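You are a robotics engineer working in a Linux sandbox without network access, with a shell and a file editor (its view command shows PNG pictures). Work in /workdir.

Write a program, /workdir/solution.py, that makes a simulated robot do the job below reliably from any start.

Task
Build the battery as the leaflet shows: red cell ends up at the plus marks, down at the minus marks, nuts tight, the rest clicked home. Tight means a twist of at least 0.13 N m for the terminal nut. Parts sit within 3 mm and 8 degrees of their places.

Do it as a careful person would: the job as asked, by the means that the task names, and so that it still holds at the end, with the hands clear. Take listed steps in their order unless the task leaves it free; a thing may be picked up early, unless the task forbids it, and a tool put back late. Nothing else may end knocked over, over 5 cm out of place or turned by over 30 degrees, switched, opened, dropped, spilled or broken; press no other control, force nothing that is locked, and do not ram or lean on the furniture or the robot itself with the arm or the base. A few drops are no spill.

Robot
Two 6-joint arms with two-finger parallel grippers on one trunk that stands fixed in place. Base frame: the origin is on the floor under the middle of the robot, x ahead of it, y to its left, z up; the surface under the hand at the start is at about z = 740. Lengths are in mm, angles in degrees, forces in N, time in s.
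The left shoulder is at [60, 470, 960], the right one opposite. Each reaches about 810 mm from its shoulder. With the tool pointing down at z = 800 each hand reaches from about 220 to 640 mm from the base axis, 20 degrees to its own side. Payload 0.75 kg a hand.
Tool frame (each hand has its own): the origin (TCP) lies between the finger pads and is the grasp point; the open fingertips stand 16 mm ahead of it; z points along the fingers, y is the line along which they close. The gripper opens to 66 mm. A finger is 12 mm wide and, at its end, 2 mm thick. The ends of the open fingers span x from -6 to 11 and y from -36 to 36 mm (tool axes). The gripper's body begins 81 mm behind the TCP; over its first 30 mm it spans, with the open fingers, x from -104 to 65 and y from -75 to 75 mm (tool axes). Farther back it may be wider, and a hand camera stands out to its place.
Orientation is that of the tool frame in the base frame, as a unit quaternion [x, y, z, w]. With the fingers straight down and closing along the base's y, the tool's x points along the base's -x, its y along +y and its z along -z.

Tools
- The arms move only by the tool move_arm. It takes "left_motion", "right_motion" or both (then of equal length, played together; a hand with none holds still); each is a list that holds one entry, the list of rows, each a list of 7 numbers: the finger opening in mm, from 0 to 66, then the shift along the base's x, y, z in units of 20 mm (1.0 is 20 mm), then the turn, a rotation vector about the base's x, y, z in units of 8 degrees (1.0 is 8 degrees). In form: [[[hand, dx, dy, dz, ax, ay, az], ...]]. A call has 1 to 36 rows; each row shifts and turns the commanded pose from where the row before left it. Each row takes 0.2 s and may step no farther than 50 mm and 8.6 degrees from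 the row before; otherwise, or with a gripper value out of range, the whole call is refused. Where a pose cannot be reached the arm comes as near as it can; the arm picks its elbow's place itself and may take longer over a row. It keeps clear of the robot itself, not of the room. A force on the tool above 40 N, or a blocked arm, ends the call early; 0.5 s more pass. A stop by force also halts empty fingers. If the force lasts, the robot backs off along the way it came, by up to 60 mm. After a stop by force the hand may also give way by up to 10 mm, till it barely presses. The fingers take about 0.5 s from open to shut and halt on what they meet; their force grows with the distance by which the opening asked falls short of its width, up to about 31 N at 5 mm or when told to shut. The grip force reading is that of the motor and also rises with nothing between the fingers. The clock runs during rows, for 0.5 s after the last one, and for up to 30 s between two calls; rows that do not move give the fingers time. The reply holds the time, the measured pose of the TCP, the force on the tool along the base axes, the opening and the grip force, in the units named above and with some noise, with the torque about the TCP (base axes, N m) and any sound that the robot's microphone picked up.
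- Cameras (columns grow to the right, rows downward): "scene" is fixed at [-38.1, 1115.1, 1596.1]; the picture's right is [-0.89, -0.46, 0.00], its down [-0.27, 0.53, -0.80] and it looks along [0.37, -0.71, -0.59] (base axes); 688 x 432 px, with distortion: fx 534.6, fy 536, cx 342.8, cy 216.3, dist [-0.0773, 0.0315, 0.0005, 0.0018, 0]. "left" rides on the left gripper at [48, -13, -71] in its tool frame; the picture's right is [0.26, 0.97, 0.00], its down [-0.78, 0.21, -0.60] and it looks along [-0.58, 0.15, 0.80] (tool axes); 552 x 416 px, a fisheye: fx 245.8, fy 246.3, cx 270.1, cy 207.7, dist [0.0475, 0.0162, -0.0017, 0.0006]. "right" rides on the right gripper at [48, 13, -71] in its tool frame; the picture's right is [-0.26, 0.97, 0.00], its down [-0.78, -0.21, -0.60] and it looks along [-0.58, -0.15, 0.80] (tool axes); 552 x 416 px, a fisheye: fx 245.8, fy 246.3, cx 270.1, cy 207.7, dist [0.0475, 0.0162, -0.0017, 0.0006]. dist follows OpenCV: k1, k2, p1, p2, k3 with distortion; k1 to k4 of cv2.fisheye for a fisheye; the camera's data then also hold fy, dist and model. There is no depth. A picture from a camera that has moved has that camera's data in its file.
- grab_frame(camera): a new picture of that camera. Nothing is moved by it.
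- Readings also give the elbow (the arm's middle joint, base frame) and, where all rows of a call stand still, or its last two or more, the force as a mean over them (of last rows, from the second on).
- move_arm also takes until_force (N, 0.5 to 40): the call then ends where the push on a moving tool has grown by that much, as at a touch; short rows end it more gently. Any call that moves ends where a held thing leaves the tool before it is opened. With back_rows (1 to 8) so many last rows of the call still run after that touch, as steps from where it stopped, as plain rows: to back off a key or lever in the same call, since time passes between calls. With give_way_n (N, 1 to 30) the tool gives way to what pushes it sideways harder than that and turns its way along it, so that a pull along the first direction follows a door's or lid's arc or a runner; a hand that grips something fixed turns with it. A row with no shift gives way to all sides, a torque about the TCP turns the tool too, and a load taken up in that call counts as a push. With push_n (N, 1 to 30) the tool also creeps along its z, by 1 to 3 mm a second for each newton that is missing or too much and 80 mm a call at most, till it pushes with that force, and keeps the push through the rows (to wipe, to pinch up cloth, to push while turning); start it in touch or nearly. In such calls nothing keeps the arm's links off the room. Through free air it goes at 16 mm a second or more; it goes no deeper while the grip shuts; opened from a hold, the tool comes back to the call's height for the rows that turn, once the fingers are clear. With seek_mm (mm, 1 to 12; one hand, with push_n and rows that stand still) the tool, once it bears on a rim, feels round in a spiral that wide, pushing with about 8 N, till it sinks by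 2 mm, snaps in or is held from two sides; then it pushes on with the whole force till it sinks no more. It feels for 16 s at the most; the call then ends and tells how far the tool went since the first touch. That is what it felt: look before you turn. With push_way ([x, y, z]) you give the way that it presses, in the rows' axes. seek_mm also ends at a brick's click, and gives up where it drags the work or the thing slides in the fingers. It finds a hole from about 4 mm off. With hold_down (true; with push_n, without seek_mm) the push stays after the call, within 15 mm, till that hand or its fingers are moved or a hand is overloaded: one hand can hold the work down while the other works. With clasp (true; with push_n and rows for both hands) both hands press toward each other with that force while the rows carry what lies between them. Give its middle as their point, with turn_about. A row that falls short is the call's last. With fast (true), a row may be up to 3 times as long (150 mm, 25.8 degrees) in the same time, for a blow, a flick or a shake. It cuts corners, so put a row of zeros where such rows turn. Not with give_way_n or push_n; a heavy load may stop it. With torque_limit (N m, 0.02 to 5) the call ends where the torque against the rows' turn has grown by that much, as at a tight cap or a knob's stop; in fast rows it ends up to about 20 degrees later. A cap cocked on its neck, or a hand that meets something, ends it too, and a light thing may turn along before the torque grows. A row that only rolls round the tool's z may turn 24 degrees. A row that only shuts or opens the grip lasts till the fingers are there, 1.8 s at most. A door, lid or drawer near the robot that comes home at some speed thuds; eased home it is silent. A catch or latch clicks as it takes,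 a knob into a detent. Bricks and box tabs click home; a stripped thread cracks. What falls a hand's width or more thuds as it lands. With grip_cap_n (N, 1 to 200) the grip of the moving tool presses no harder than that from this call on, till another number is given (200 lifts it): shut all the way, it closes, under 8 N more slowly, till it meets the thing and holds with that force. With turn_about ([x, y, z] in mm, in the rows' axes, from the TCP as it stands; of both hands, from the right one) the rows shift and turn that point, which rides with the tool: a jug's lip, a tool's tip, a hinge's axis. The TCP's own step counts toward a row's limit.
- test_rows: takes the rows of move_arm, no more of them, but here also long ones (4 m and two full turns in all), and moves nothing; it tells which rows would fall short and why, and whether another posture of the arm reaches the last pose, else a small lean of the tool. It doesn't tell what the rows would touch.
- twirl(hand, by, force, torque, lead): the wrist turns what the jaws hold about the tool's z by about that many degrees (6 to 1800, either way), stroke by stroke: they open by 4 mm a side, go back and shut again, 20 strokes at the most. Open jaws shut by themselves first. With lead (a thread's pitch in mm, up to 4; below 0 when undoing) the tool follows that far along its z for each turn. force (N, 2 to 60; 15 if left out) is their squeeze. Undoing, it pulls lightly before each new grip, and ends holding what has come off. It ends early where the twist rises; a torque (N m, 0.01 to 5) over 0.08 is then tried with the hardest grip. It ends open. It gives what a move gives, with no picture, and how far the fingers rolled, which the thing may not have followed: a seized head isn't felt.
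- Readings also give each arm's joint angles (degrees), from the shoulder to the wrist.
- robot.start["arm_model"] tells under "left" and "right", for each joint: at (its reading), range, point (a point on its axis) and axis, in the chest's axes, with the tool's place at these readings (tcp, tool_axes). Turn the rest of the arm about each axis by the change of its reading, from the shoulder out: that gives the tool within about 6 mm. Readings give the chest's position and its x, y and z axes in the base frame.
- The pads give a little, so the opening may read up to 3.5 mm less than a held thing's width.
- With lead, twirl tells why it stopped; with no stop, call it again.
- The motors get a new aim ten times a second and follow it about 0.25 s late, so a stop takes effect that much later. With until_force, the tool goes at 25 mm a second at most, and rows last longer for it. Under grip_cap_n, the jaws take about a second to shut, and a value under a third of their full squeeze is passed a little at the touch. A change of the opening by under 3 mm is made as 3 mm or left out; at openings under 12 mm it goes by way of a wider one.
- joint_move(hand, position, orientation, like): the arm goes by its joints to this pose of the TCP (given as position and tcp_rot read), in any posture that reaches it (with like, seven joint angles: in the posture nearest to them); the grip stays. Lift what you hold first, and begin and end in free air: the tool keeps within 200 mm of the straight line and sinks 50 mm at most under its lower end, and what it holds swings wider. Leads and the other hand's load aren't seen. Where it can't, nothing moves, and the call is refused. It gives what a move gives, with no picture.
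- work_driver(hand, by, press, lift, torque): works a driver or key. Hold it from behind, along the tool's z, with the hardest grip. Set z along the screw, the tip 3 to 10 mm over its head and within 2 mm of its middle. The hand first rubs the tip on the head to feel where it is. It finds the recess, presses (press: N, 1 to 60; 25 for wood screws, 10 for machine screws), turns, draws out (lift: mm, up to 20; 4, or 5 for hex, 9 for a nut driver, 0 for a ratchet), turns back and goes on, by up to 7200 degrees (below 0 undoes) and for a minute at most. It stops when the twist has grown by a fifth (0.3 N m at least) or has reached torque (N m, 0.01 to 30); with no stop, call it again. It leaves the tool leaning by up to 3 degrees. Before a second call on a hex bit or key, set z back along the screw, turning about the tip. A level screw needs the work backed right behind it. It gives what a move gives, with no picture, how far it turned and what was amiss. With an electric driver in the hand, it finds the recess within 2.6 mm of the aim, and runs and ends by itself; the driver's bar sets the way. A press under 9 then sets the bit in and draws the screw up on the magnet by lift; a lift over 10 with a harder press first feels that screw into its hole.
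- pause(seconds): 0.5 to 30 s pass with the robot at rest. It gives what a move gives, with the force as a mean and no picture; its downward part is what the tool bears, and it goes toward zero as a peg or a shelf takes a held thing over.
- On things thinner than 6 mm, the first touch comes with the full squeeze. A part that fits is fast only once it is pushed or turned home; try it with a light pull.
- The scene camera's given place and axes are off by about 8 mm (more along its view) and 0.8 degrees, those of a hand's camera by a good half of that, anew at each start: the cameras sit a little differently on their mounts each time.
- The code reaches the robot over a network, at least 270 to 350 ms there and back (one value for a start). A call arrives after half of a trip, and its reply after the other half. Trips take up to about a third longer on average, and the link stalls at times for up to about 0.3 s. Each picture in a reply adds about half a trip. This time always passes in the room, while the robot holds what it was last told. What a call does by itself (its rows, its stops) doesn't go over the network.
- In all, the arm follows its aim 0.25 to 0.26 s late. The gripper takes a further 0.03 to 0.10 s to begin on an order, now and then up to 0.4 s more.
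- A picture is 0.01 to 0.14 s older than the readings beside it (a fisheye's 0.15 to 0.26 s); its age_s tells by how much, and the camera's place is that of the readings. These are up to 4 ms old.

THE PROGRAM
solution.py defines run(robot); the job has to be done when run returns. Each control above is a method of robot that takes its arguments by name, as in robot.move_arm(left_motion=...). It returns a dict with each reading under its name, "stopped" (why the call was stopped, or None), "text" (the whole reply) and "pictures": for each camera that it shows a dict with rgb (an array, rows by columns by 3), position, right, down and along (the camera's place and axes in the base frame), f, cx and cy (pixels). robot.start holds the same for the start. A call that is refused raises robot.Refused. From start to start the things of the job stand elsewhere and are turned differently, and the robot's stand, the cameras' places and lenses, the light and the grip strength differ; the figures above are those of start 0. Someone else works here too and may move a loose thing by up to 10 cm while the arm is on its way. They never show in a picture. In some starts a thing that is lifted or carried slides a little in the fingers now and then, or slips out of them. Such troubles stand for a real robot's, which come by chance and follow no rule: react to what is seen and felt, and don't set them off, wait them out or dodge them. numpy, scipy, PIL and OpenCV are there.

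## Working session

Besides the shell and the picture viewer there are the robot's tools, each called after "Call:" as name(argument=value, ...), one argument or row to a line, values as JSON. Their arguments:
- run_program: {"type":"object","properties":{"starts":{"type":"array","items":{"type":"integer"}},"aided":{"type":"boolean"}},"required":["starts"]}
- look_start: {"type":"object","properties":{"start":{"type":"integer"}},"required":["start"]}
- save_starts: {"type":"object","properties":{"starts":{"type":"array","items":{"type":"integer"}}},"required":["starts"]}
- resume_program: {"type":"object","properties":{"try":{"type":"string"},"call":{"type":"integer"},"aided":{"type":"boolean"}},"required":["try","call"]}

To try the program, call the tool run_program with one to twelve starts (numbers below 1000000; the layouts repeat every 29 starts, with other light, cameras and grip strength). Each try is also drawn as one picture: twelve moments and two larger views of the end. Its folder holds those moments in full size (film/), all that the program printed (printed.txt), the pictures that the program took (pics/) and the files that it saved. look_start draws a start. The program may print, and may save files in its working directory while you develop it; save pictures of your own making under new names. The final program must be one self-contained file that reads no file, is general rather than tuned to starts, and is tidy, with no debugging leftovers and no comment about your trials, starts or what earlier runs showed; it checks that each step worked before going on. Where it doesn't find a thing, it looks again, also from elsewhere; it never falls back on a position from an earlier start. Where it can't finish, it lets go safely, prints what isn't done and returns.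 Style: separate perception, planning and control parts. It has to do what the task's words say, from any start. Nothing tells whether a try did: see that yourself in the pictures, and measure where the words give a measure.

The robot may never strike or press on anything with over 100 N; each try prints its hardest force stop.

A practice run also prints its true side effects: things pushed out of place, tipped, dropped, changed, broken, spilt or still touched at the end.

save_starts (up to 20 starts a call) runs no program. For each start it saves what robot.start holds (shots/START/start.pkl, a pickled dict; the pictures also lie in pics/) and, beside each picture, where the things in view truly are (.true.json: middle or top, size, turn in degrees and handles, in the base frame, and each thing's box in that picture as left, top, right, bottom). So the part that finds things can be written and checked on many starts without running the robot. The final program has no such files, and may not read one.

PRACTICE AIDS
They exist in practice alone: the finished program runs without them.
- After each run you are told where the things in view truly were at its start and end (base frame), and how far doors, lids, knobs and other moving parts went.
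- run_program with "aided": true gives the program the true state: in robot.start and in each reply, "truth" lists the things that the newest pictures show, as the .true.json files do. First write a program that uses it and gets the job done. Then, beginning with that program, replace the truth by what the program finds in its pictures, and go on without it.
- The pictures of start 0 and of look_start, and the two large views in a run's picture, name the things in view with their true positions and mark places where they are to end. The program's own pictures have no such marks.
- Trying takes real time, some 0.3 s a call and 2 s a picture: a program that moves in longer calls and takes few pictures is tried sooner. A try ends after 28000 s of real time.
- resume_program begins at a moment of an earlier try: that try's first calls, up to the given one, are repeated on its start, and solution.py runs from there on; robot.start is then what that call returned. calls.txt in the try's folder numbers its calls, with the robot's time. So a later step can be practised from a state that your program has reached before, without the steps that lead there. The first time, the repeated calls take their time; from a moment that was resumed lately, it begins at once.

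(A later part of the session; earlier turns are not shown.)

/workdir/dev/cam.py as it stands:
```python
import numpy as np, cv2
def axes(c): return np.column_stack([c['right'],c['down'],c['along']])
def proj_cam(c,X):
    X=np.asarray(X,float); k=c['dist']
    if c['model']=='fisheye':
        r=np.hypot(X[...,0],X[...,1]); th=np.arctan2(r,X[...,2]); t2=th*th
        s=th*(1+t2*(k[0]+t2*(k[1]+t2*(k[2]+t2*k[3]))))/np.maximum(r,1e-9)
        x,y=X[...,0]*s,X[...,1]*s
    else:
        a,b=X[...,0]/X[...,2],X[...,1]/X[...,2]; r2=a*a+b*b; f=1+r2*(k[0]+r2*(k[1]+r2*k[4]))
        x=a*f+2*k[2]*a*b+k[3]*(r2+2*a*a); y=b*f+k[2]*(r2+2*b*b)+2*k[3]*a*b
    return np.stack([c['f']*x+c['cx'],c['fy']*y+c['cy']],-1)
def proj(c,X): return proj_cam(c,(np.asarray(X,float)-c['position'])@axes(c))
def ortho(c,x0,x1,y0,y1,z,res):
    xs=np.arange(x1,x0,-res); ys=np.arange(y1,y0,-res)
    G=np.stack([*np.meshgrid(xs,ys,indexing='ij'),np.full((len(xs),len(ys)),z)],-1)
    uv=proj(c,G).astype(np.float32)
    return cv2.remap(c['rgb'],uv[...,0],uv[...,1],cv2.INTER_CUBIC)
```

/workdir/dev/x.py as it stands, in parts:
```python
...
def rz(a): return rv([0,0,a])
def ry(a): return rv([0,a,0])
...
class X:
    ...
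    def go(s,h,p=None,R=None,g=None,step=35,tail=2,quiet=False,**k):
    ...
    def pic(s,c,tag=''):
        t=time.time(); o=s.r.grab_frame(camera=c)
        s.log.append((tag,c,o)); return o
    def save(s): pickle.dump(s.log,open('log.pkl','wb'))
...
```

View /workdir/tmp/a.png

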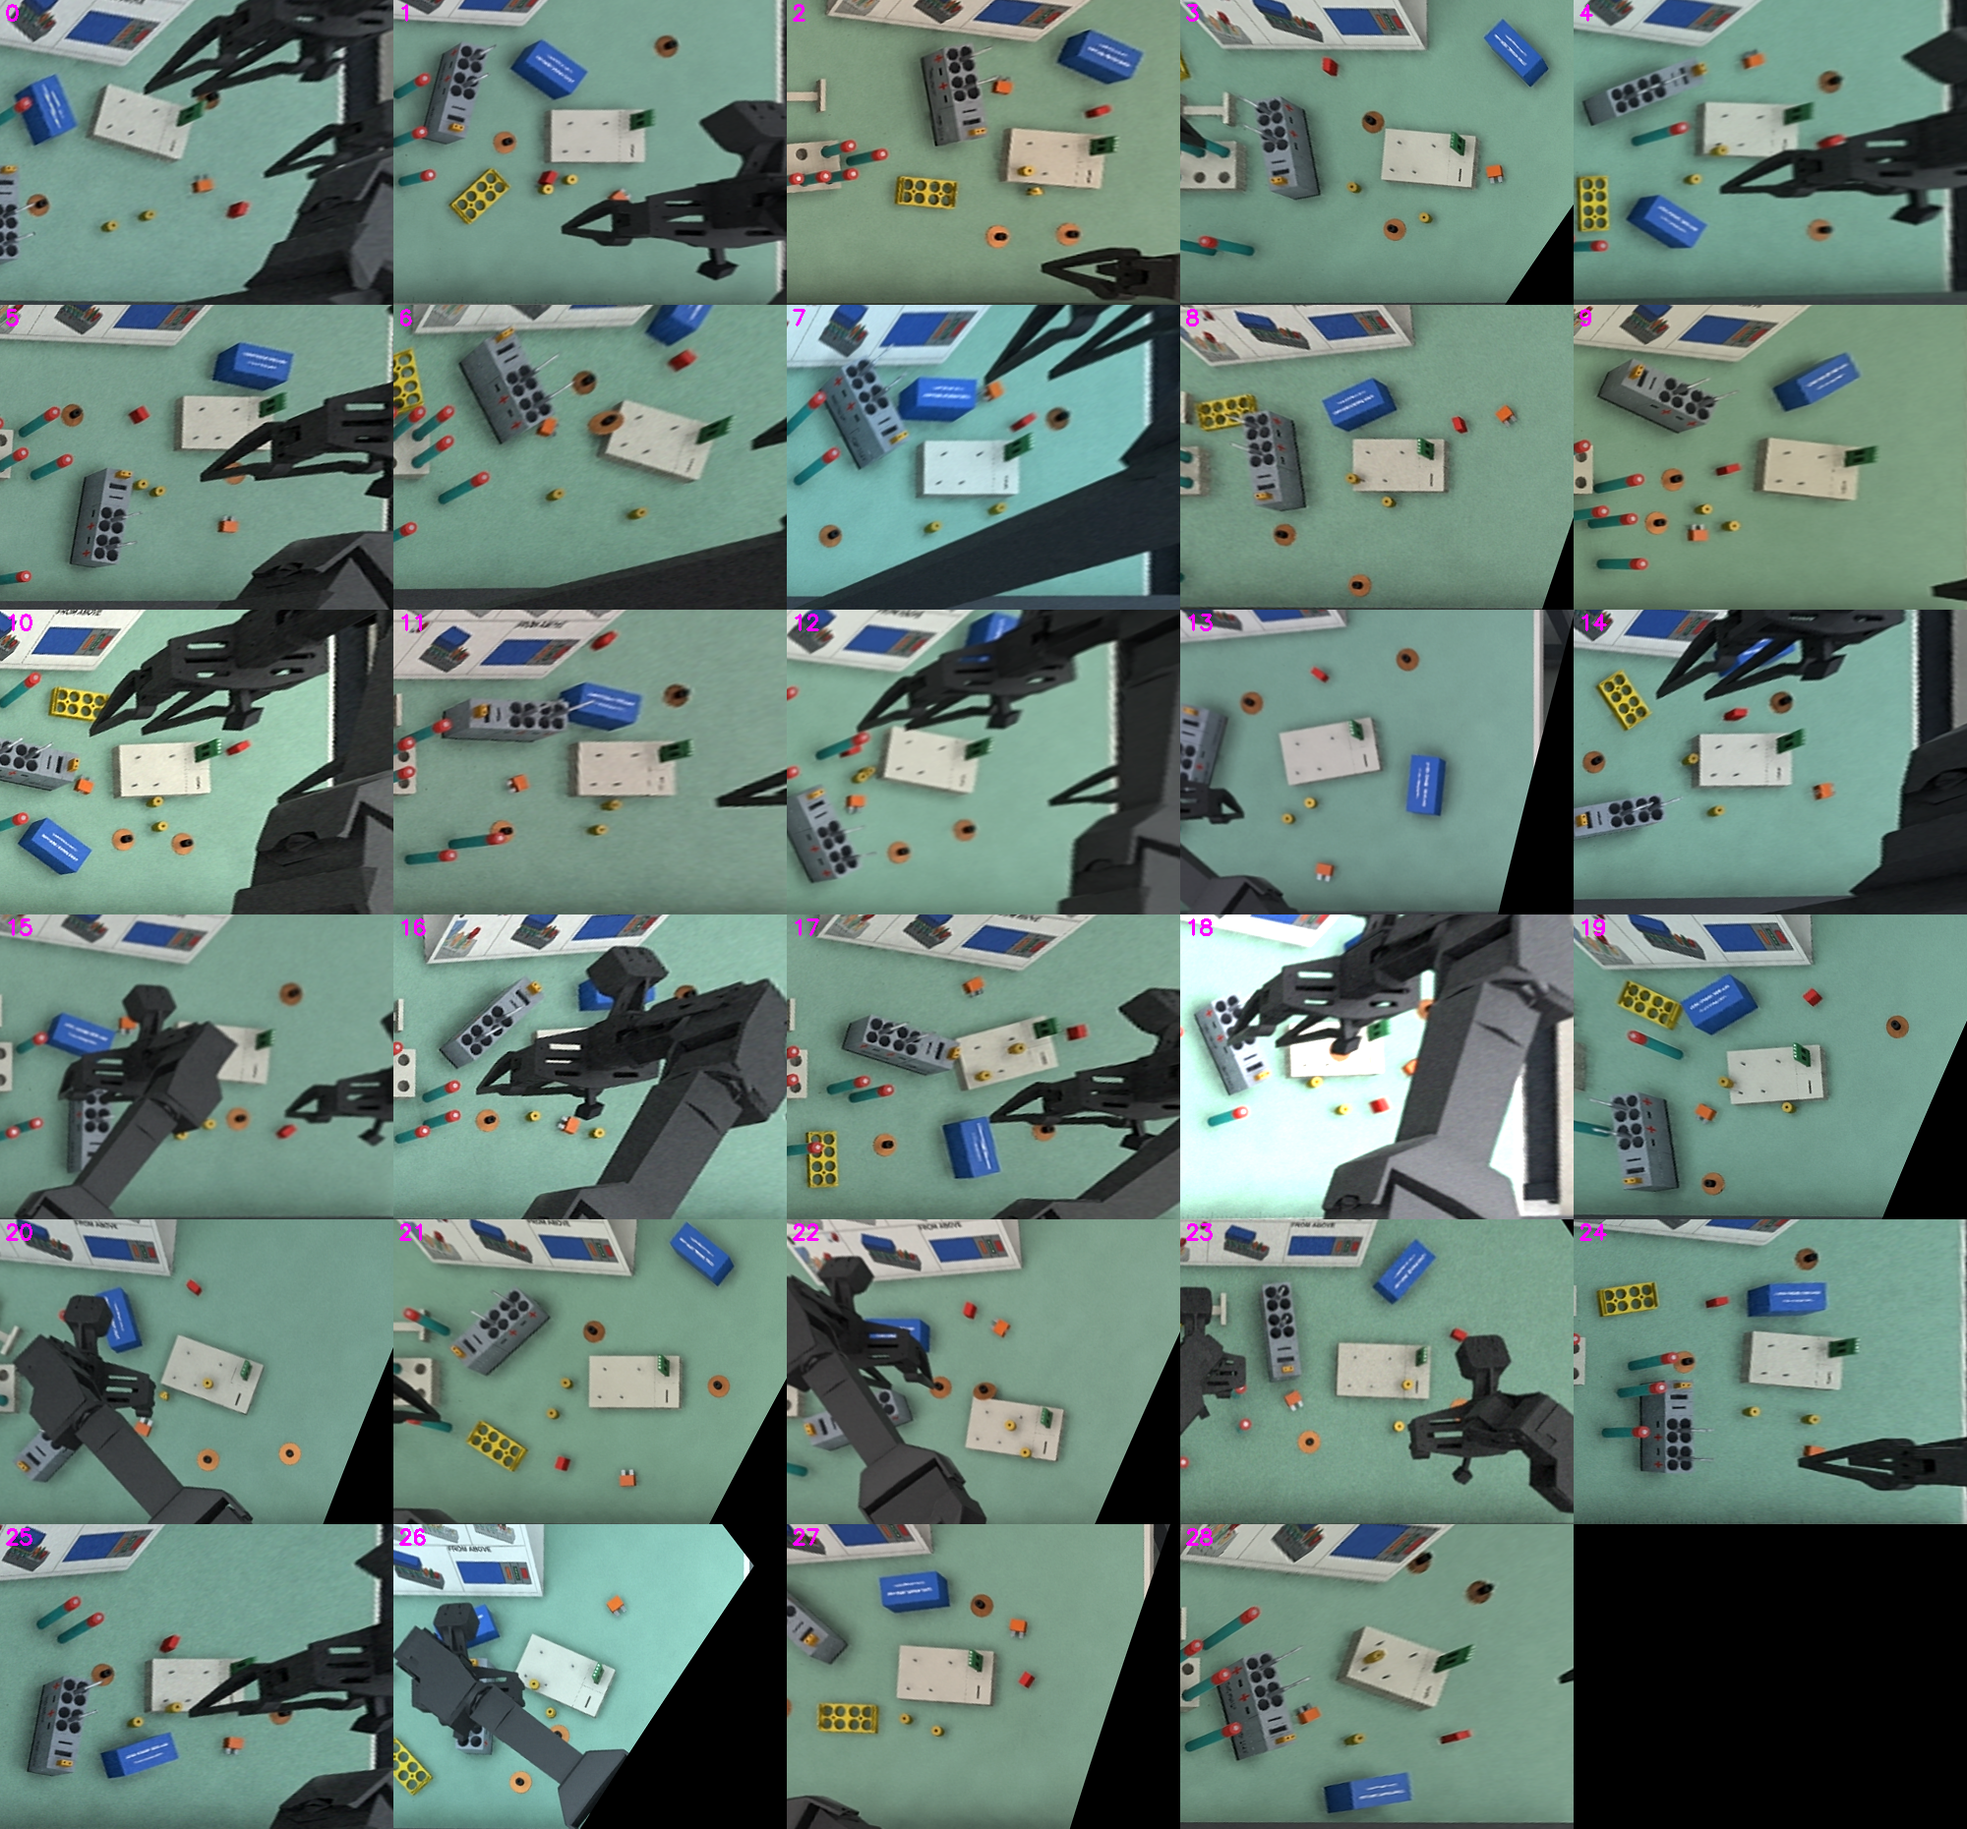

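```bash
cd /workdir; cat > solution.py <<'E'
import sys; sys.path.insert(0,'/workdir/dev')
from x import *
def run(robot):
    x=X(robot)
    t0=time.time()
    x.go('right',[330,-330,900],rz(180)@D if 0 else D)
    x.go('left',[330,224,960],D)
    for p,yaw,tl,sd in [([340,224,900],0,0,0),([380,224,865],0,0,0),([420,224,865],0,0,0),([420,224,865],-45,0,0),([420,224,865],-90,0,0),([360,224,865],-90,0,0),([310,224,865],-90,0,0),
        ([360,270,865],-90,0,0),([360,280,865],-90,25,0),([360,190,875],-90,-20,0),([400,224,865],-150,0,0),([440,224,865],-180,0,0),([340,224,865],-180,0,0),([400,224,865],-90,0,0),([400,224,865],0,0,0),([400,200,865],60,0,0),([360,180,865],90,0,0),([400,180,865],90,20,0),([380,224,865],0,0,0),([380,224,900],0,-25,0)]:
        R=rz(yaw)@ry(-tl)@D
        x.go('left',p,R); x.pic('left','h')
    print('real',time.time()-t0)
    x.go('left',[330,224,960],D)
    x.go('left',[300,0,900],D)
    for h in ('left','right'):
        for g in (66,50,35,20,8,0):
            x.go(h,g=g,tail=4); x.pic(h,'g')
    print('real',time.time()-t0)
    h='right'
    x.go(h,[330,-100,850],g=66)
    for i in range(2): x.go(h)
    for d in [(1,0,0)]*3+[(-1,0,0)]*8+[(0,0,-2)]*4+[(0,0,2)]*6:
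        x.go(h,x.P[h]+d,tail=1)
    print('real',time.time()-t0)
    x.save()
E
```

```text
(no output)
```

Call:
run_program(
  starts=[0],
)

```text
start 0: the program ran to its end; ended at 123 s after 92 calls; force stops 0; side effects: none; picture: runs/006_start0/film.png
truly, at the start (base frame, mm): battery housing middle [363.0, 224.0, 786.0], turned 1.0 degrees; battery cell middle [334.0, 442.0, 775.0], turned -61.0 degrees; battery cell middle [444.0, 400.0, 779.0], turned -90.0 degrees; battery cell middle [444.0, 350.0, 779.0], turned -90.0 degrees; battery cell middle [340.0, 360.0, 775.0], turned 100.0 degrees; battery cell middle [505.0, 535.0, 775.0], turned 25.0 degrees; battery cell middle [496.0, 400.0, 779.0], turned -90.0 degrees; battery cell middle [496.0, 350.0, 779.0], turned -90.0 degrees; battery cell middle [557.0, 213.0, 775.0], turned -99.0 degrees; cell spacer middle [638.0, 341.0, 759.0], turned 91.0 degrees; copper contact disc middle [399.0, 109.0, 746.0], turned -145.0 degrees; copper contact disc middle [622.0, -243.0, 746.0], turned -76.0 degrees; terminal nut middle [353.0, -29.0, 747.0], turned -117.0 degrees; terminal nut middle [376.0, -106.0, 747.0], turned 106.0 degrees; battery cover middle [583.0, 112.0, 755.0], turned 22.0 degrees; balance board middle [571.0, -166.0, 762.0], turned -106.0 degrees
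truly, at the end (base frame, mm): battery housing middle [363.0, 224.0, 786.0], turned 1.0 degrees; battery cell middle [334.0, 442.0, 775.0], turned -61.0 degrees; battery cell middle [444.0, 400.0, 779.0], turned -90.0 degrees; battery cell middle [444.0, 350.0, 779.0], turned -90.0 degrees; battery cell middle [340.0, 360.0, 775.0], turned 100.0 degrees; battery cell middle [505.0, 535.0, 775.0], turned 25.0 degrees; battery cell middle [496.0, 400.0, 779.0], turned -90.0 degrees; battery cell middle [496.0, 350.0, 779.0], turned -90.0 degrees; battery cell middle [557.0, 213.0, 775.0], turned -99.0 degrees; cell spacer middle [638.0, 341.0, 759.0], turned 91.0 degrees; copper contact disc middle [399.0, 109.0, 746.0], turned -145.0 degrees; copper contact disc middle [622.0, -243.0, 746.0], turned -76.0 degrees; terminal nut middle [353.0, -29.0, 747.0], turned -117.0 degrees; terminal nut middle [376.0, -106.0, 747.0], turned 106.0 degrees; battery cover middle [583.0, 112.0, 755.0], turned 22.0 degrees; balance board middle [571.0, -166.0, 762.0], turned -106.0 degrees
 -113.9  856.6] err [ 0.6  1.  -0.1] [ 0.1 -0.1 -0. ] F [-3.35, -5.22, 0.52] w 65.9 0.0 None []
 right t 99.0 p [ 328.  -113.1  856.9] err [0.3 1.8 0.2] [ 0.  -0.1 -0. ] F [-4.5, -4.9, 1.1] w 65.9 0.1 None []
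 right t 100.2 p [ 328.3 -112.7  857.1] err [-0.4  2.2  0.4] [ 0.  -0.1 -0. ] F [-4.3, -5.3, 0.1] w 65.9 0.0 None []
 right t 101.4 p [ 328.7 -112.1  857.3] err [-1.   2.8  0.6] [ 0.  -0.1 -0. ] F [-4.3, -5.5, 0.1] w 65.9 0.0 None []
 right t 102.6 p [ 328.9 -111.9  857.4] err [0.2 3.  0.7] [ 0.  -0.1 -0. ] F [-3.9, -4.2, -0.4] w 65.9 0.1 None []
 right t 103.8 p [ 329.  -111.8  857.5] err [1.3 3.1 0.8] [ 0.  -0.1 -0. ] F [-1.2, -1.4, 0.1] w 65.9 0.1 None []
 right t 105.0 p [ 329.  -111.8  857.5] err [2.3 3.1 0.8] [ 0.  -0.1 -0. ] F [-0.4, -1.6, 1.0] w 65.9 0.1 None []
 right t 106.2 p [ 329.5 -111.3  857.6] err [3.8 3.6 0.9] [ 0.1 -0.2 -0.1] F [1.2, 1.2, 0.4] w 65.9 0.2 None []
 right t 107.5 p [ 329.4 -111.3  857.5] err [4.7 3.6 0.8] [ 0.1 -0.2 -0.1] F [1.0, 0.5, 1.3] w 65.9 0.1 None []
 right t 108.7 p [ 329.3 -111.4  857.4] err [5.6 3.5 0.7] [ 0.1 -0.2 -0.1] F [0.6, 1.4, 1.4] w 65.9 0.1 None []
 right t 109.9 p [ 329.2 -111.4  857.3] err [6.5 3.5 0.6] [ 0.1 -0.2 -0.1] F [0.6, 1.1, 0.7] w 65.9 0.1 None []
 right t 111.1 p [ 329.2 -111.4  857.2] err [7.5 3.5 0.5] [ 0.1 -0.2 -0.1] F [0.3, 0.3, 0.8] w 65.9 0.1 None []
 right t 112.3 p [ 329.1 -111.5  857.1] err [7.4 3.4 2.4] [ 0.1 -0.1 -0.1] F [0.4, 0.4, 0.6] w 65.9 0.1 None []
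 right t 113.5 p [ 329.  -111.4  856.6] err [7.3 3.5 3.9] [ 0.1 -0.1 -0. ] F [-0.2, 0.4, 0.3] w 65.9 0.1 None []
 right t 114.7 p [ 328.9 -111.4  856.5] err [7.2 3.5 5.8] [ 0.1 -0.1 -0. ] F [1.0, 0.2, 1.2] w 65.9 0.1 None []
 right t 116.0 p [ 328.9 -111.4  856.5] err [7.2 3.5 7.8] [ 0.  -0.1 -0. ] F [0.8, 0.3, 1.5] w 65.9 0.1 None []
 right t 117.2 p [ 328.5 -111.8  856.4] err [6.8 3.1 5.7] [0. 0. 0.] F [0.8, 0.0, -1.4] w 65.9 0.1 None []
 right t 118.4 p [ 327.9 -112.6  856.6] err [6.2 2.3 3.9] [-0.2  0.1 -0.1] F [0.4, 0.2, -1.2] w 65.9 0.0 None []
 right t 119.6 p [ 327.2 -113.3  856.8] err [5.5 1.6 2.1] [-0.5  0.3 -0.1] F [0.8, 1.2, -2.9] w 65.9 0.0 None []
 right t 120.8 p [ 326.5 -114.1  857.1] err [4.8 0.8 0.4] [-0.7  0.5 -0.1] F [0.6, 1.2, -2.9] w 65.9 0.1 None []
 right t 122.1 p [ 325.8 -115.1  857.3] err [ 4.1 -0.2 -1.4] [-0.9  0.7 -0.1] F [-0.2, -0.5, -3.4] w 65.9 0.0 None []
 right t 123.3 p [ 325.9 -115.   858.5] err [ 4.2 -0.1 -2.2] [-1.   0.7 -0.1] F [-0.7, -0.5, -3.4] w 65.9 0.1 None []
real 70.32110381126404
```

```bash
cd /workdir; cat $(ls -d runs/* | tail -1)/printed.txt | cut -c1-150
```

```text
 right t 2.9 p [ 329.5 -328.3  907.6] err [-0.5  1.7  7.6] [ 0.7  0.1 -0.1] F [4.34, 2.68, -0.15] w 65.9 0.0 None []
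 left t 5.1 p [329.8 225.  963.5] err [-0.2  1.   3.5] [-0.1 -0.3  0. ] F [0.87, -0.25, 1.75] w 65.9 0.0 None []
 left t 6.7 p [336.9 224.  905.5] err [-3.1  0.   5.5] [-0.1 -0.6  0. ] F [0.29, -0.68, 1.93] w 65.9 0.0 None []
 left t 8.8 p [372.6 225.9 866.1] err [-7.4  1.9  1.1] [0.5 0.1 0. ] F [-4.32, 2.93, 0.17] w 65.9 0.1 None []
 left t 10.8 p [413.8 225.9 865.3] err [-6.2  1.9  0.3] [0.3 0.  0. ] F [-5.43, 2.92, 0.18] w 65.9 0.1 None []
 left t 13.7 p [414.3 225.2 863.9] err [-5.7  1.2 -1.1] [-0.2  0.6  0.2] F [-4.47, 2.91, 0.41] w 65.9 0.0 None []
 left t 16.5 p [413.9 225.6 864. ] err [-6.1  1.6 -1. ] [-0.1  1.5  0.2] F [-5.56, 3.09, 0.75] w 65.9 0.1 None []
 left t 18.7 p [357.7 227.7 861.5] err [-2.3  3.7 -3.5] [0.3 1.8 0.2] F [4.91, -3.33, -1.52] w 65.9 0.1 None []
 left t 20.8 p [308.3 227.7 863.3] err [-1.7  3.7 -1.7] [0.2 1.6 0.2] F [4.36, -3.35, -1.58] w 65.9 0.0 None []
 left t 22.8 p [353.8 270.9 865.3] err [-6.2  0.9  0.3] [-0.2  1.4 -0. ] F [-4.45, 3.02, 0.18] w 65.9 0.1 None []
 left t 25.3 p [356.9 279.5 863.9] err [-3.1 -0.5 -1.1] [-0.4  1.8 -0.5] F [4.84, -2.2, -1.79] w 65.9 0.1 None []
 left t 28.2 p [356.1 195.3 875.2] err [-3.9  5.3  0.2] [-0.3  1.3  0.3] F [-3.32, 4.6, 0.57] w 65.9 0.1 None []
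 left t 31.4 p [396.2 223.6 859.2] err [-3.8 -0.4 -5.8] [0.9 2.3 0. ] F [5.05, -4.33, -1.64] w 65.9 0.0 None []
 left t 33.9 p [433.9 223.3 863.8] err [-6.1 -0.7 -1.2] [1.1 2.3 0.3] F [-5.67, 3.09, 0.28] w 65.9 0.1 None []
 left t 36.2 p [338.2 226.1 862.8] err [-1.8  2.1 -2.2] [ 1.5  1.9 -0.1] F [4.48, -3.38, -1.61] w 65.9 0.0 None []
 left t 40.2 p [393.5 225.2 865.5] err [-6.5  1.2  0.5] [-0.2  1.5 -0.5] F [-5.15, 2.79, 0.14] w 65.9 0.0 None []
 left t 44.3 p [399.1 227.1 864.3] err [-0.9  3.1 -0.7] [ 0.2 -0.1  0.1] F [2.43, -0.89, -0.25] w 65.9 0.1 None []
 left t 47.5 p [397.2 205.9 865. ] err [-2.8  5.9  0. ] [1.6 0.2 0.3] F [-4.73, 4.35, -0.01] w 65.9 0.0 None []
 left t 50.1 p [358.6 183.1 859. ] err [-1.4  3.1 -6. ] [ 2.4  0.8 -0.1] F [5.35, -4.73, -1.69] w 65.9 0.0 None []
 left t 52.4 p [396.7 184.8 864.9] err [-3.3  4.8 -0.1] [1.8 0.7 0. ] F [-3.78, 4.78, 0.35] w 65.9 0.0 None []
 left t 56.5 p [376.1 224.7 861.4] err [-3.9  0.7 -3.6] [0.6 0.2 0. ] F [3.96, -3.71, -1.79] w 65.9 0.1 None []
 left t 58.9 p [375.1 225.3 901.2] err [-4.9  1.3  1.2] [ 0.5 -0.2  0.2] F [-5.62, 3.12, -0.37] w 65.9 0.1 None []
real 38.61096692085266
 left t 61.4 p [331.  225.6 958.1] err [ 1.   1.6 -1.9] [0.3 0.2 0.2] F [4.71, -3.36, 0.15] w 65.9 0.1 None []
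 left t 64.0 p [297.7   4.6 895.4] err [-2.3  4.6 -4.6] [ 0.6 -0.2  0. ] F [-3.83, 7.42, -0.37] w 65.9 0.0 None []
 left t 65.8 p [297.8   4.3 895.5] err [-2.2  4.3 -4.5] [ 0.6 -0.2  0.1] F [-3.55, 6.78, -0.41] w 65.9 0.1 None []
 left t 68.3 p [297.8   4.1 895.5] err [-2.2  4.1 -4.5] [ 0.6 -0.2  0.1] F [-2.56, 5.45, 0.0] w 49.9 0.1 None []
 left t 70.7 p [297.9   4.1 895.7] err [-2.1  4.1 -4.3] [ 0.5 -0.2  0.1] F [-2.45, 5.25, 0.03] w 34.9 0.1 None []
 left t 73.2 p [297.3   5.1 895.7] err [-2.7  5.1 -4.3] [0.9 0.  0.1] F [-4.02, 8.03, -0.35] w 19.8 0.1 None []
 left t 75.6 p [297.8   3.9 896.1] err [-2.2  3.9 -3.9] [ 0.8 -0.1  0.1] F [-3.03, 6.37, -0.29] w 8.0 0.2 None []
 left t 78.0 p [298.    3.5 896.1] err [-2.   3.5 -3.9] [ 0.7 -0.1  0.1] F [-2.37, 4.96, 0.38] w 0.0 24.6 None []
 right t 80.3 p [ 328.4 -329.7  908.6] err [-1.6  0.3  8.6] [ 0.8  0.  -0.2] F [0.62, 0.05, -0.19] w 65.9 0.1 None []
 right t 82.8 p [ 328.3 -329.7  908.6] err [-1.7  0.3  8.6] [ 0.8  0.  -0.2] F [0.65, 0.41, -0.13] w 49.9 0.1 None []
 right t 85.3 p [ 328.4 -329.7  908.6] err [-1.6  0.3  8.6] [ 0.8  0.  -0.2] F [-0.59, -0.29, -0.28] w 34.9 0.1 None []
 right t 87.5 p [ 328.3 -329.7  908.6] err [-1.7  0.3  8.6] [ 0.8  0.  -0.2] F [0.77, 0.36, -0.17] w 19.8 0.1 None []
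 right t 89.8 p [ 328.4 -329.7  908.7] err [-1.6  0.3  8.7] [ 0.8  0.  -0.2] F [-0.49, -0.4, -0.19] w 8.0 0.1 None []
 right t 92.2 p [ 328.4 -329.7  908.7] err [-1.6  0.3  8.7] [ 0.8  0.  -0.2] F [0.48, 0.23, -0.09] w 0.0 24.1 None []
real 59.005975008010864
 right t 94.9 p [ 326.7 -114.9  856.7] err [ -3.3 -14.9   6.7] [0.3 0.1 0. ] F [-3.1, -4.9, -0.2] w 65.9 0.2 None ['right hand out of reach, approache
 right t 96.3 p [ 327.2 -114.1  856.5] err [ 0.5  0.8 -0.2] [ 0.1 -0.1 -0. ] F [-3.57, -5.47, 0.3] w 65.9 0.0 None []
 right t 97.8 p [ 327.3 -113.9  856.6] err [ 0.6  1.  -0.1] [ 0.1 -0.1 -0. ] F [-3.35, -5.22, 0.52] w 65.9 0.0 None []
 right t 99.0 p [ 328.  -113.1  856.9] err [0.3 1.8 0.2] [ 0.  -0.1 -0. ] F [-4.5, -4.9, 1.1] w 65.9 0.1 None []
 right t 100.2 p [ 328.3 -112.7  857.1] err [-0.4  2.2  0.4] [ 0.  -0.1 -0. ] F [-4.3, -5.3, 0.1] w 65.9 0.0 None []
 right t 101.4 p [ 328.7 -112.1  857.3] err [-1.   2.8  0.6] [ 0.  -0.1 -0. ] F [-4.3, -5.5, 0.1] w 65.9 0.0 None []
 right t 102.6 p [ 328.9 -111.9  857.4] err [0.2 3.  0.7] [ 0.  -0.1 -0. ] F [-3.9, -4.2, -0.4] w 65.9 0.1 None []
 right t 103.8 p [ 329.  -111.8  857.5] err [1.3 3.1 0.8] [ 0.  -0.1 -0. ] F [-1.2, -1.4, 0.1] w 65.9 0.1 None []
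 right t 105.0 p [ 329.  -111.8  857.5] err [2.3 3.1 0.8] [ 0.  -0.1 -0. ] F [-0.4, -1.6, 1.0] w 65.9 0.1 None []
 right t 106.2 p [ 329.5 -111.3  857.6] err [3.8 3.6 0.9] [ 0.1 -0.2 -0.1] F [1.2, 1.2, 0.4] w 65.9 0.2 None []
 right t 107.5 p [ 329.4 -111.3  857.5] err [4.7 3.6 0.8] [ 0.1 -0.2 -0.1] F [1.0, 0.5, 1.3] w 65.9 0.1 None []
 right t 108.7 p [ 329.3 -111.4  857.4] err [5.6 3.5 0.7] [ 0.1 -0.2 -0.1] F [0.6, 1.4, 1.4] w 65.9 0.1 None []
 right t 109.9 p [ 329.2 -111.4  857.3] err [6.5 3.5 0.6] [ 0.1 -0.2 -0.1] F [0.6, 1.1, 0.7] w 65.9 0.1 None []
 right t 111.1 p [ 329.2 -111.4  857.2] err [7.5 3.5 0.5] [ 0.1 -0.2 -0.1] F [0.3, 0.3, 0.8] w 65.9 0.1 None []
 right t 112.3 p [ 329.1 -111.5  857.1] err [7.4 3.4 2.4] [ 0.1 -0.1 -0.1] F [0.4, 0.4, 0.6] w 65.9 0.1 None []
 right t 113.5 p [ 329.  -111.4  856.6] err [7.3 3.5 3.9] [ 0.1 -0.1 -0. ] F [-0.2, 0.4, 0.3] w 65.9 0.1 None []
 right t 114.7 p [ 328.9 -111.4  856.5] err [7.2 3.5 5.8] [ 0.1 -0.1 -0. ] F [1.0, 0.2, 1.2] w 65.9 0.1 None []
 right t 116.0 p [ 328.9 -111.4  856.5] err [7.2 3.5 7.8] [ 0.  -0.1 -0. ] F [0.8, 0.3, 1.5] w 65.9 0.1 None []
 right t 117.2 p [ 328.5 -111.8  856.4] err [6.8 3.1 5.7] [0. 0. 0.] F [0.8, 0.0, -1.4] w 65.9 0.1 None []
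 right t 118.4 p [ 327.9 -112.6  856.6] err [6.2 2.3 3.9] [-0.2  0.1 -0.1] F [0.4, 0.2, -1.2] w 65.9 0.0 None []
 right t 119.6 p [ 327.2 -113.3  856.8] err [5.5 1.6 2.1] [-0.5  0.3 -0.1] F [0.8, 1.2, -2.9] w 65.9 0.0 None []
 right t 120.8 p [ 326.5 -114.1  857.1] err [4.8 0.8 0.4] [-0.7  0.5 -0.1] F [0.6, 1.2, -2.9] w 65.9 0.1 None []
 right t 122.1 p [ 325.8 -115.1  857.3] err [ 4.1 -0.2 -1.4] [-0.9  0.7 -0.1] F [-0.2, -0.5, -3.4] w 65.9 0.0 None []
 right t 123.3 p [ 325.9 -115.   858.5] err [ 4.2 -0.1 -2.2] [-1.   0.7 -0.1] F [-0.7, -0.5, -3.4] w 65.9 0.1 None []
real 70.32110381126404
```

```bash
cd /workdir; grep "out of reach" runs/006_start0/printed.txt | cut -c100-; python3 - <<'E'
import pickle,numpy as np,cv2
L=pickle.load(open('/workdir/runs/006_start0/log.pkl','rb'))
G=[o['pictures'][c]['rgb'] for t,c,o in L if t=='g' and c=='left']
f=lambda im: cv2.resize((255*(im/255.)**0.55).astype(np.uint8),None,fx=1.7,fy=1.7,interpolation=cv2.INTER_CUBIC)
W=np.vstack([np.hstack([f(G[0]),f(G[2])]),np.hstack([f(G[3]),f(G[5])])])
cv2.imwrite('/workdir/tmp/a.png',W[...,::-1])
E
```

```text
 65.9 0.2 None ['right hand out of reach, approached as far as the arm can: row 7 (row 7: the arm would meet the other arm; short by 10.0 mm and 0.0 degrees)']
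```

View /workdir/tmp/a.png

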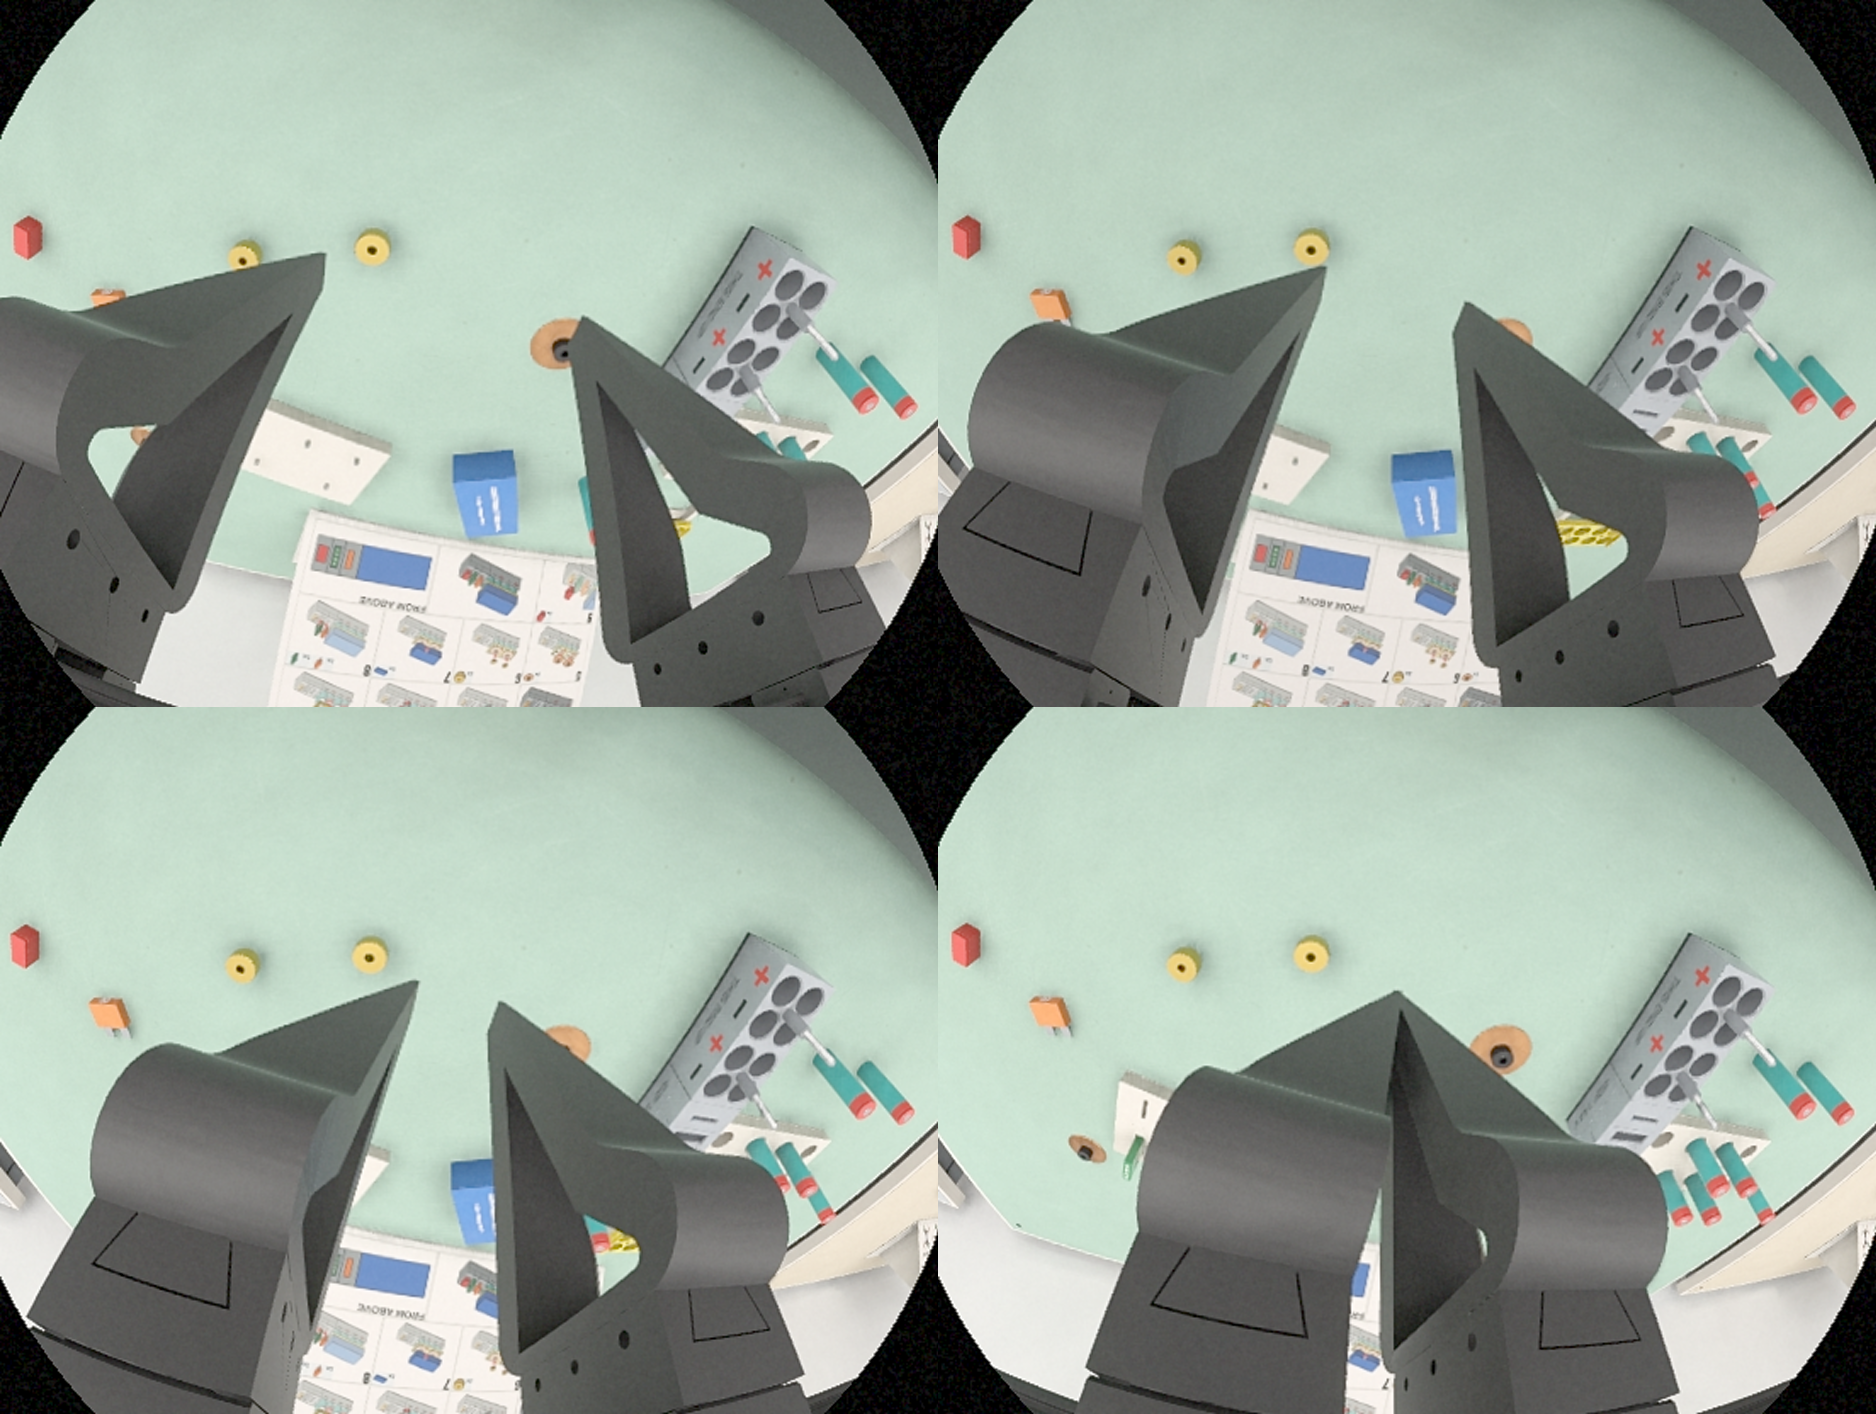

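```bash
cd /workdir; cat > tmp/f1.py <<'E'
import sys,pickle; sys.path.insert(0,'/workdir/dev')
from cam import *
from scipy.spatial.transform import Rotation as Rot
def toolcam(o,h):
    c=dict(o['pictures'][h]); R=Rot.from_quat(o[h+'_tcp_rot']).as_matrix(); p=np.array(o[h+'_position'])
    c['position']=R.T@(c['position']-p)
    for k in ('right','down','along'): c[k]=R.T@c[k]
    return c
def plane(c,y,res=.25):
    xs=np.arange(50,-30,-res); zs=np.arange(-65,25,res)
    X,Z=np.meshgrid(xs,zs,indexing='ij'); G=np.stack([X,X*0+y,Z],-1)
    uv=proj(c,G).astype(np.float32)
    im=cv2.remap(c['rgb'],uv[...,0],uv[...,1],cv2.INTER_CUBIC)
    return (255*(im/255.)**.6)
if __name__=='__main__':
    T=[]
    for s in range(29):
        d=pickle.load(open(f'/workdir/shots/{s}/start.pkl','rb'))
        if s<4:
            for h in ('left','right'):
                c=toolcam(d,h); print(s,h,np.round(c['position'],1),np.round(axes(c).T,3).tolist(),c['f'],c['cx'],c['cy'],c['dist'],c['rgb'].shape)
        T.append([plane(toolcam(d,h),y) for h in ('left','right') for y in (-33,33)])
    T=np.array(T)
    W=np.vstack([np.hstack(T[0]),np.hstack(T[1]),np.hstack(T.mean(0))]).astype(np.uint8)
    cv2.imwrite('/workdir/tmp/a.png',W[...,::-1])
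E
python3 tmp/f1.py
```

```text
0 left [ 47.5 -13.1 -70.7] [[0.256, 0.967, 0.001], [-0.776, 0.206, -0.596], [-0.576, 0.152, 0.803]] 245.8 270.1 207.7 [ 0.0475  0.0162 -0.0017  0.0006] (416, 552, 3)
0 right [ 48.3  13.  -71.1] [[-0.257, 0.967, -0.001], [-0.775, -0.207, -0.597], [-0.578, -0.153, 0.802]] 245.8 270.1 207.7 [ 0.0475  0.0162 -0.0017  0.0006] (416, 552, 3)
1 left [ 47.5 -13.1 -70.9] [[0.256, 0.967, -0.001], [-0.776, 0.205, -0.596], [-0.576, 0.153, 0.803]] 245.8 270.1 207.7 [ 0.0475  0.0162 -0.0017  0.0006] (416, 552, 3)
1 right [ 48.   13.  -71.2] [[-0.256, 0.967, 0.0], [-0.777, -0.205, -0.596], [-0.576, -0.153, 0.803]] 245.8 270.1 207.7 [ 0.0475  0.0162 -0.0017  0.0006] (416, 552, 3)
2 left [ 47.8 -12.2 -70.6] [[0.257, 0.967, -0.001], [-0.775, 0.205, -0.598], [-0.577, 0.154, 0.802]] 245.8 270.1 207.7 [ 0.0475  0.0162 -0.0017  0.0006] (416, 552, 3)
2 right [ 48.6  12.7 -71.1] [[-0.257, 0.966, -0.0], [-0.775, -0.206, -0.598], [-0.578, -0.153, 0.802]] 245.8 270.1 207.7 [ 0.0475  0.0162 -0.0017  0.0006] (416, 552, 3)
3 left [ 47.7 -11.9 -71. ] [[0.256, 0.967, -0.001], [-0.776, 0.205, -0.596], [-0.576, 0.153, 0.803]] 245.8 270.1 207.7 [ 0.0475  0.0162 -0.0017  0.0006] (416, 552, 3)
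3 right [ 48.5  12.2 -71. ] [[-0.256, 0.967, -0.001], [-0.775, -0.206, -0.597], [-0.577, -0.152, 0.802]] 245.8 270.1 207.7 [ 0.0475  0.0162 -0.0017  0.0006] (416, 552, 3)
```

View /workdir/tmp/a.png

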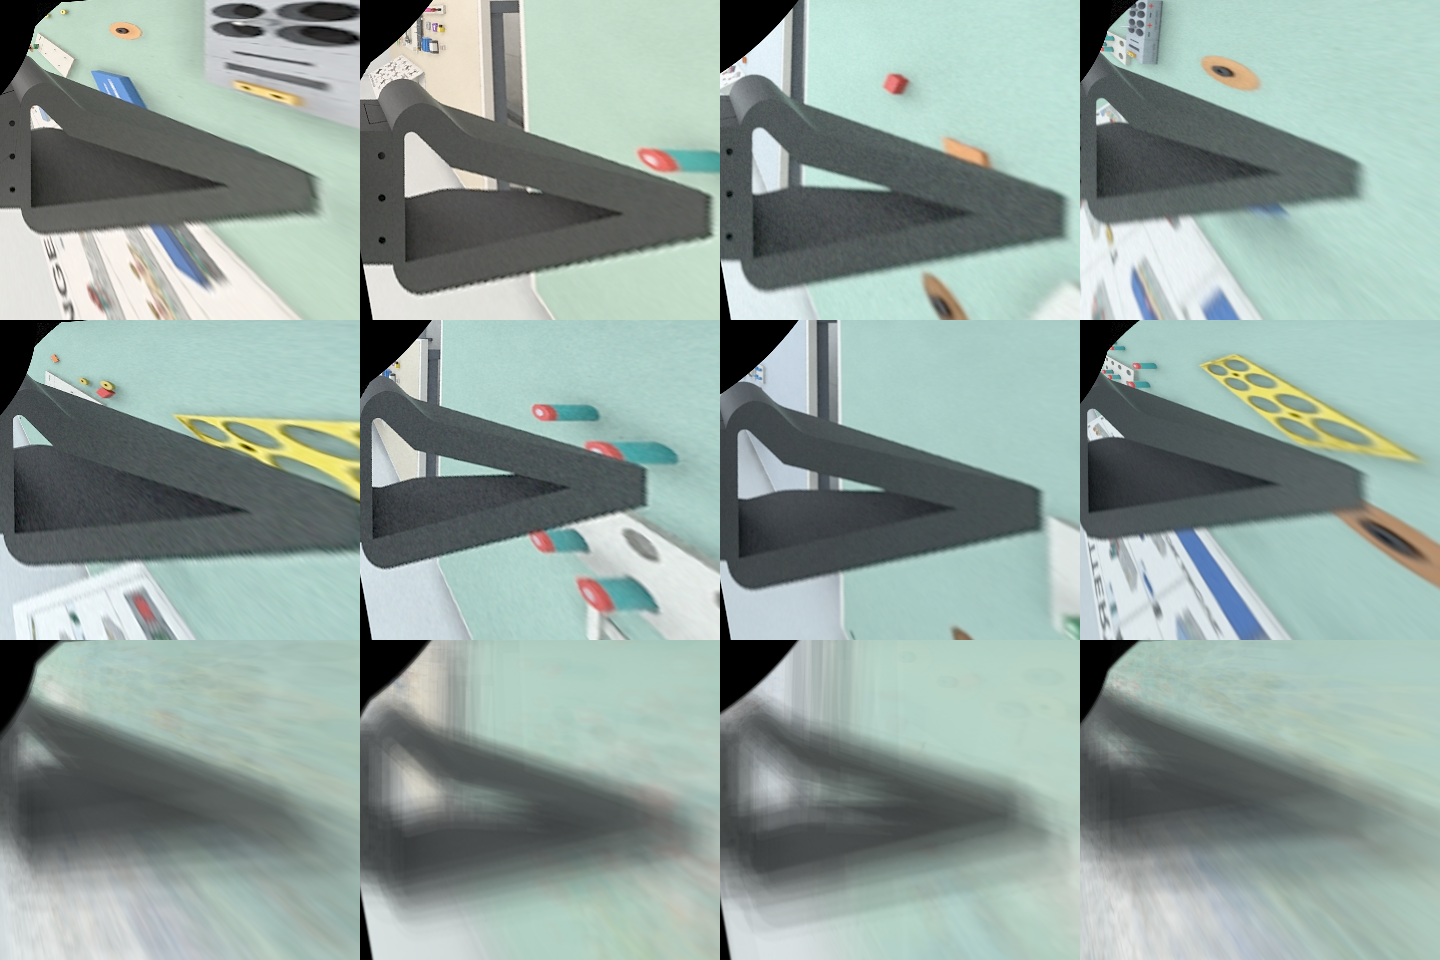

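```bash
cd /workdir; cat > tmp/h1.py <<'E'
import sys,pickle; sys.path.insert(0,'/workdir/dev')
from cam import *
L=pickle.load(open('/workdir/runs/006_start0/log.pkl','rb'))
H=[o['pictures'][c] for t,c,o in L if t=='h']
T=[]
for i in (0,1,2,5,7,8,11,16,17,19):
    im=ortho(H[i],250,480,170,280,780,.35)
    T.append(im)
W=np.vstack([np.hstack(T[:5]),np.hstack(T[5:])])
cv2.imwrite('/workdir/tmp/a.png',W[...,::-1])
E
python3 tmp/h1.py
```

```text
(no output)
```

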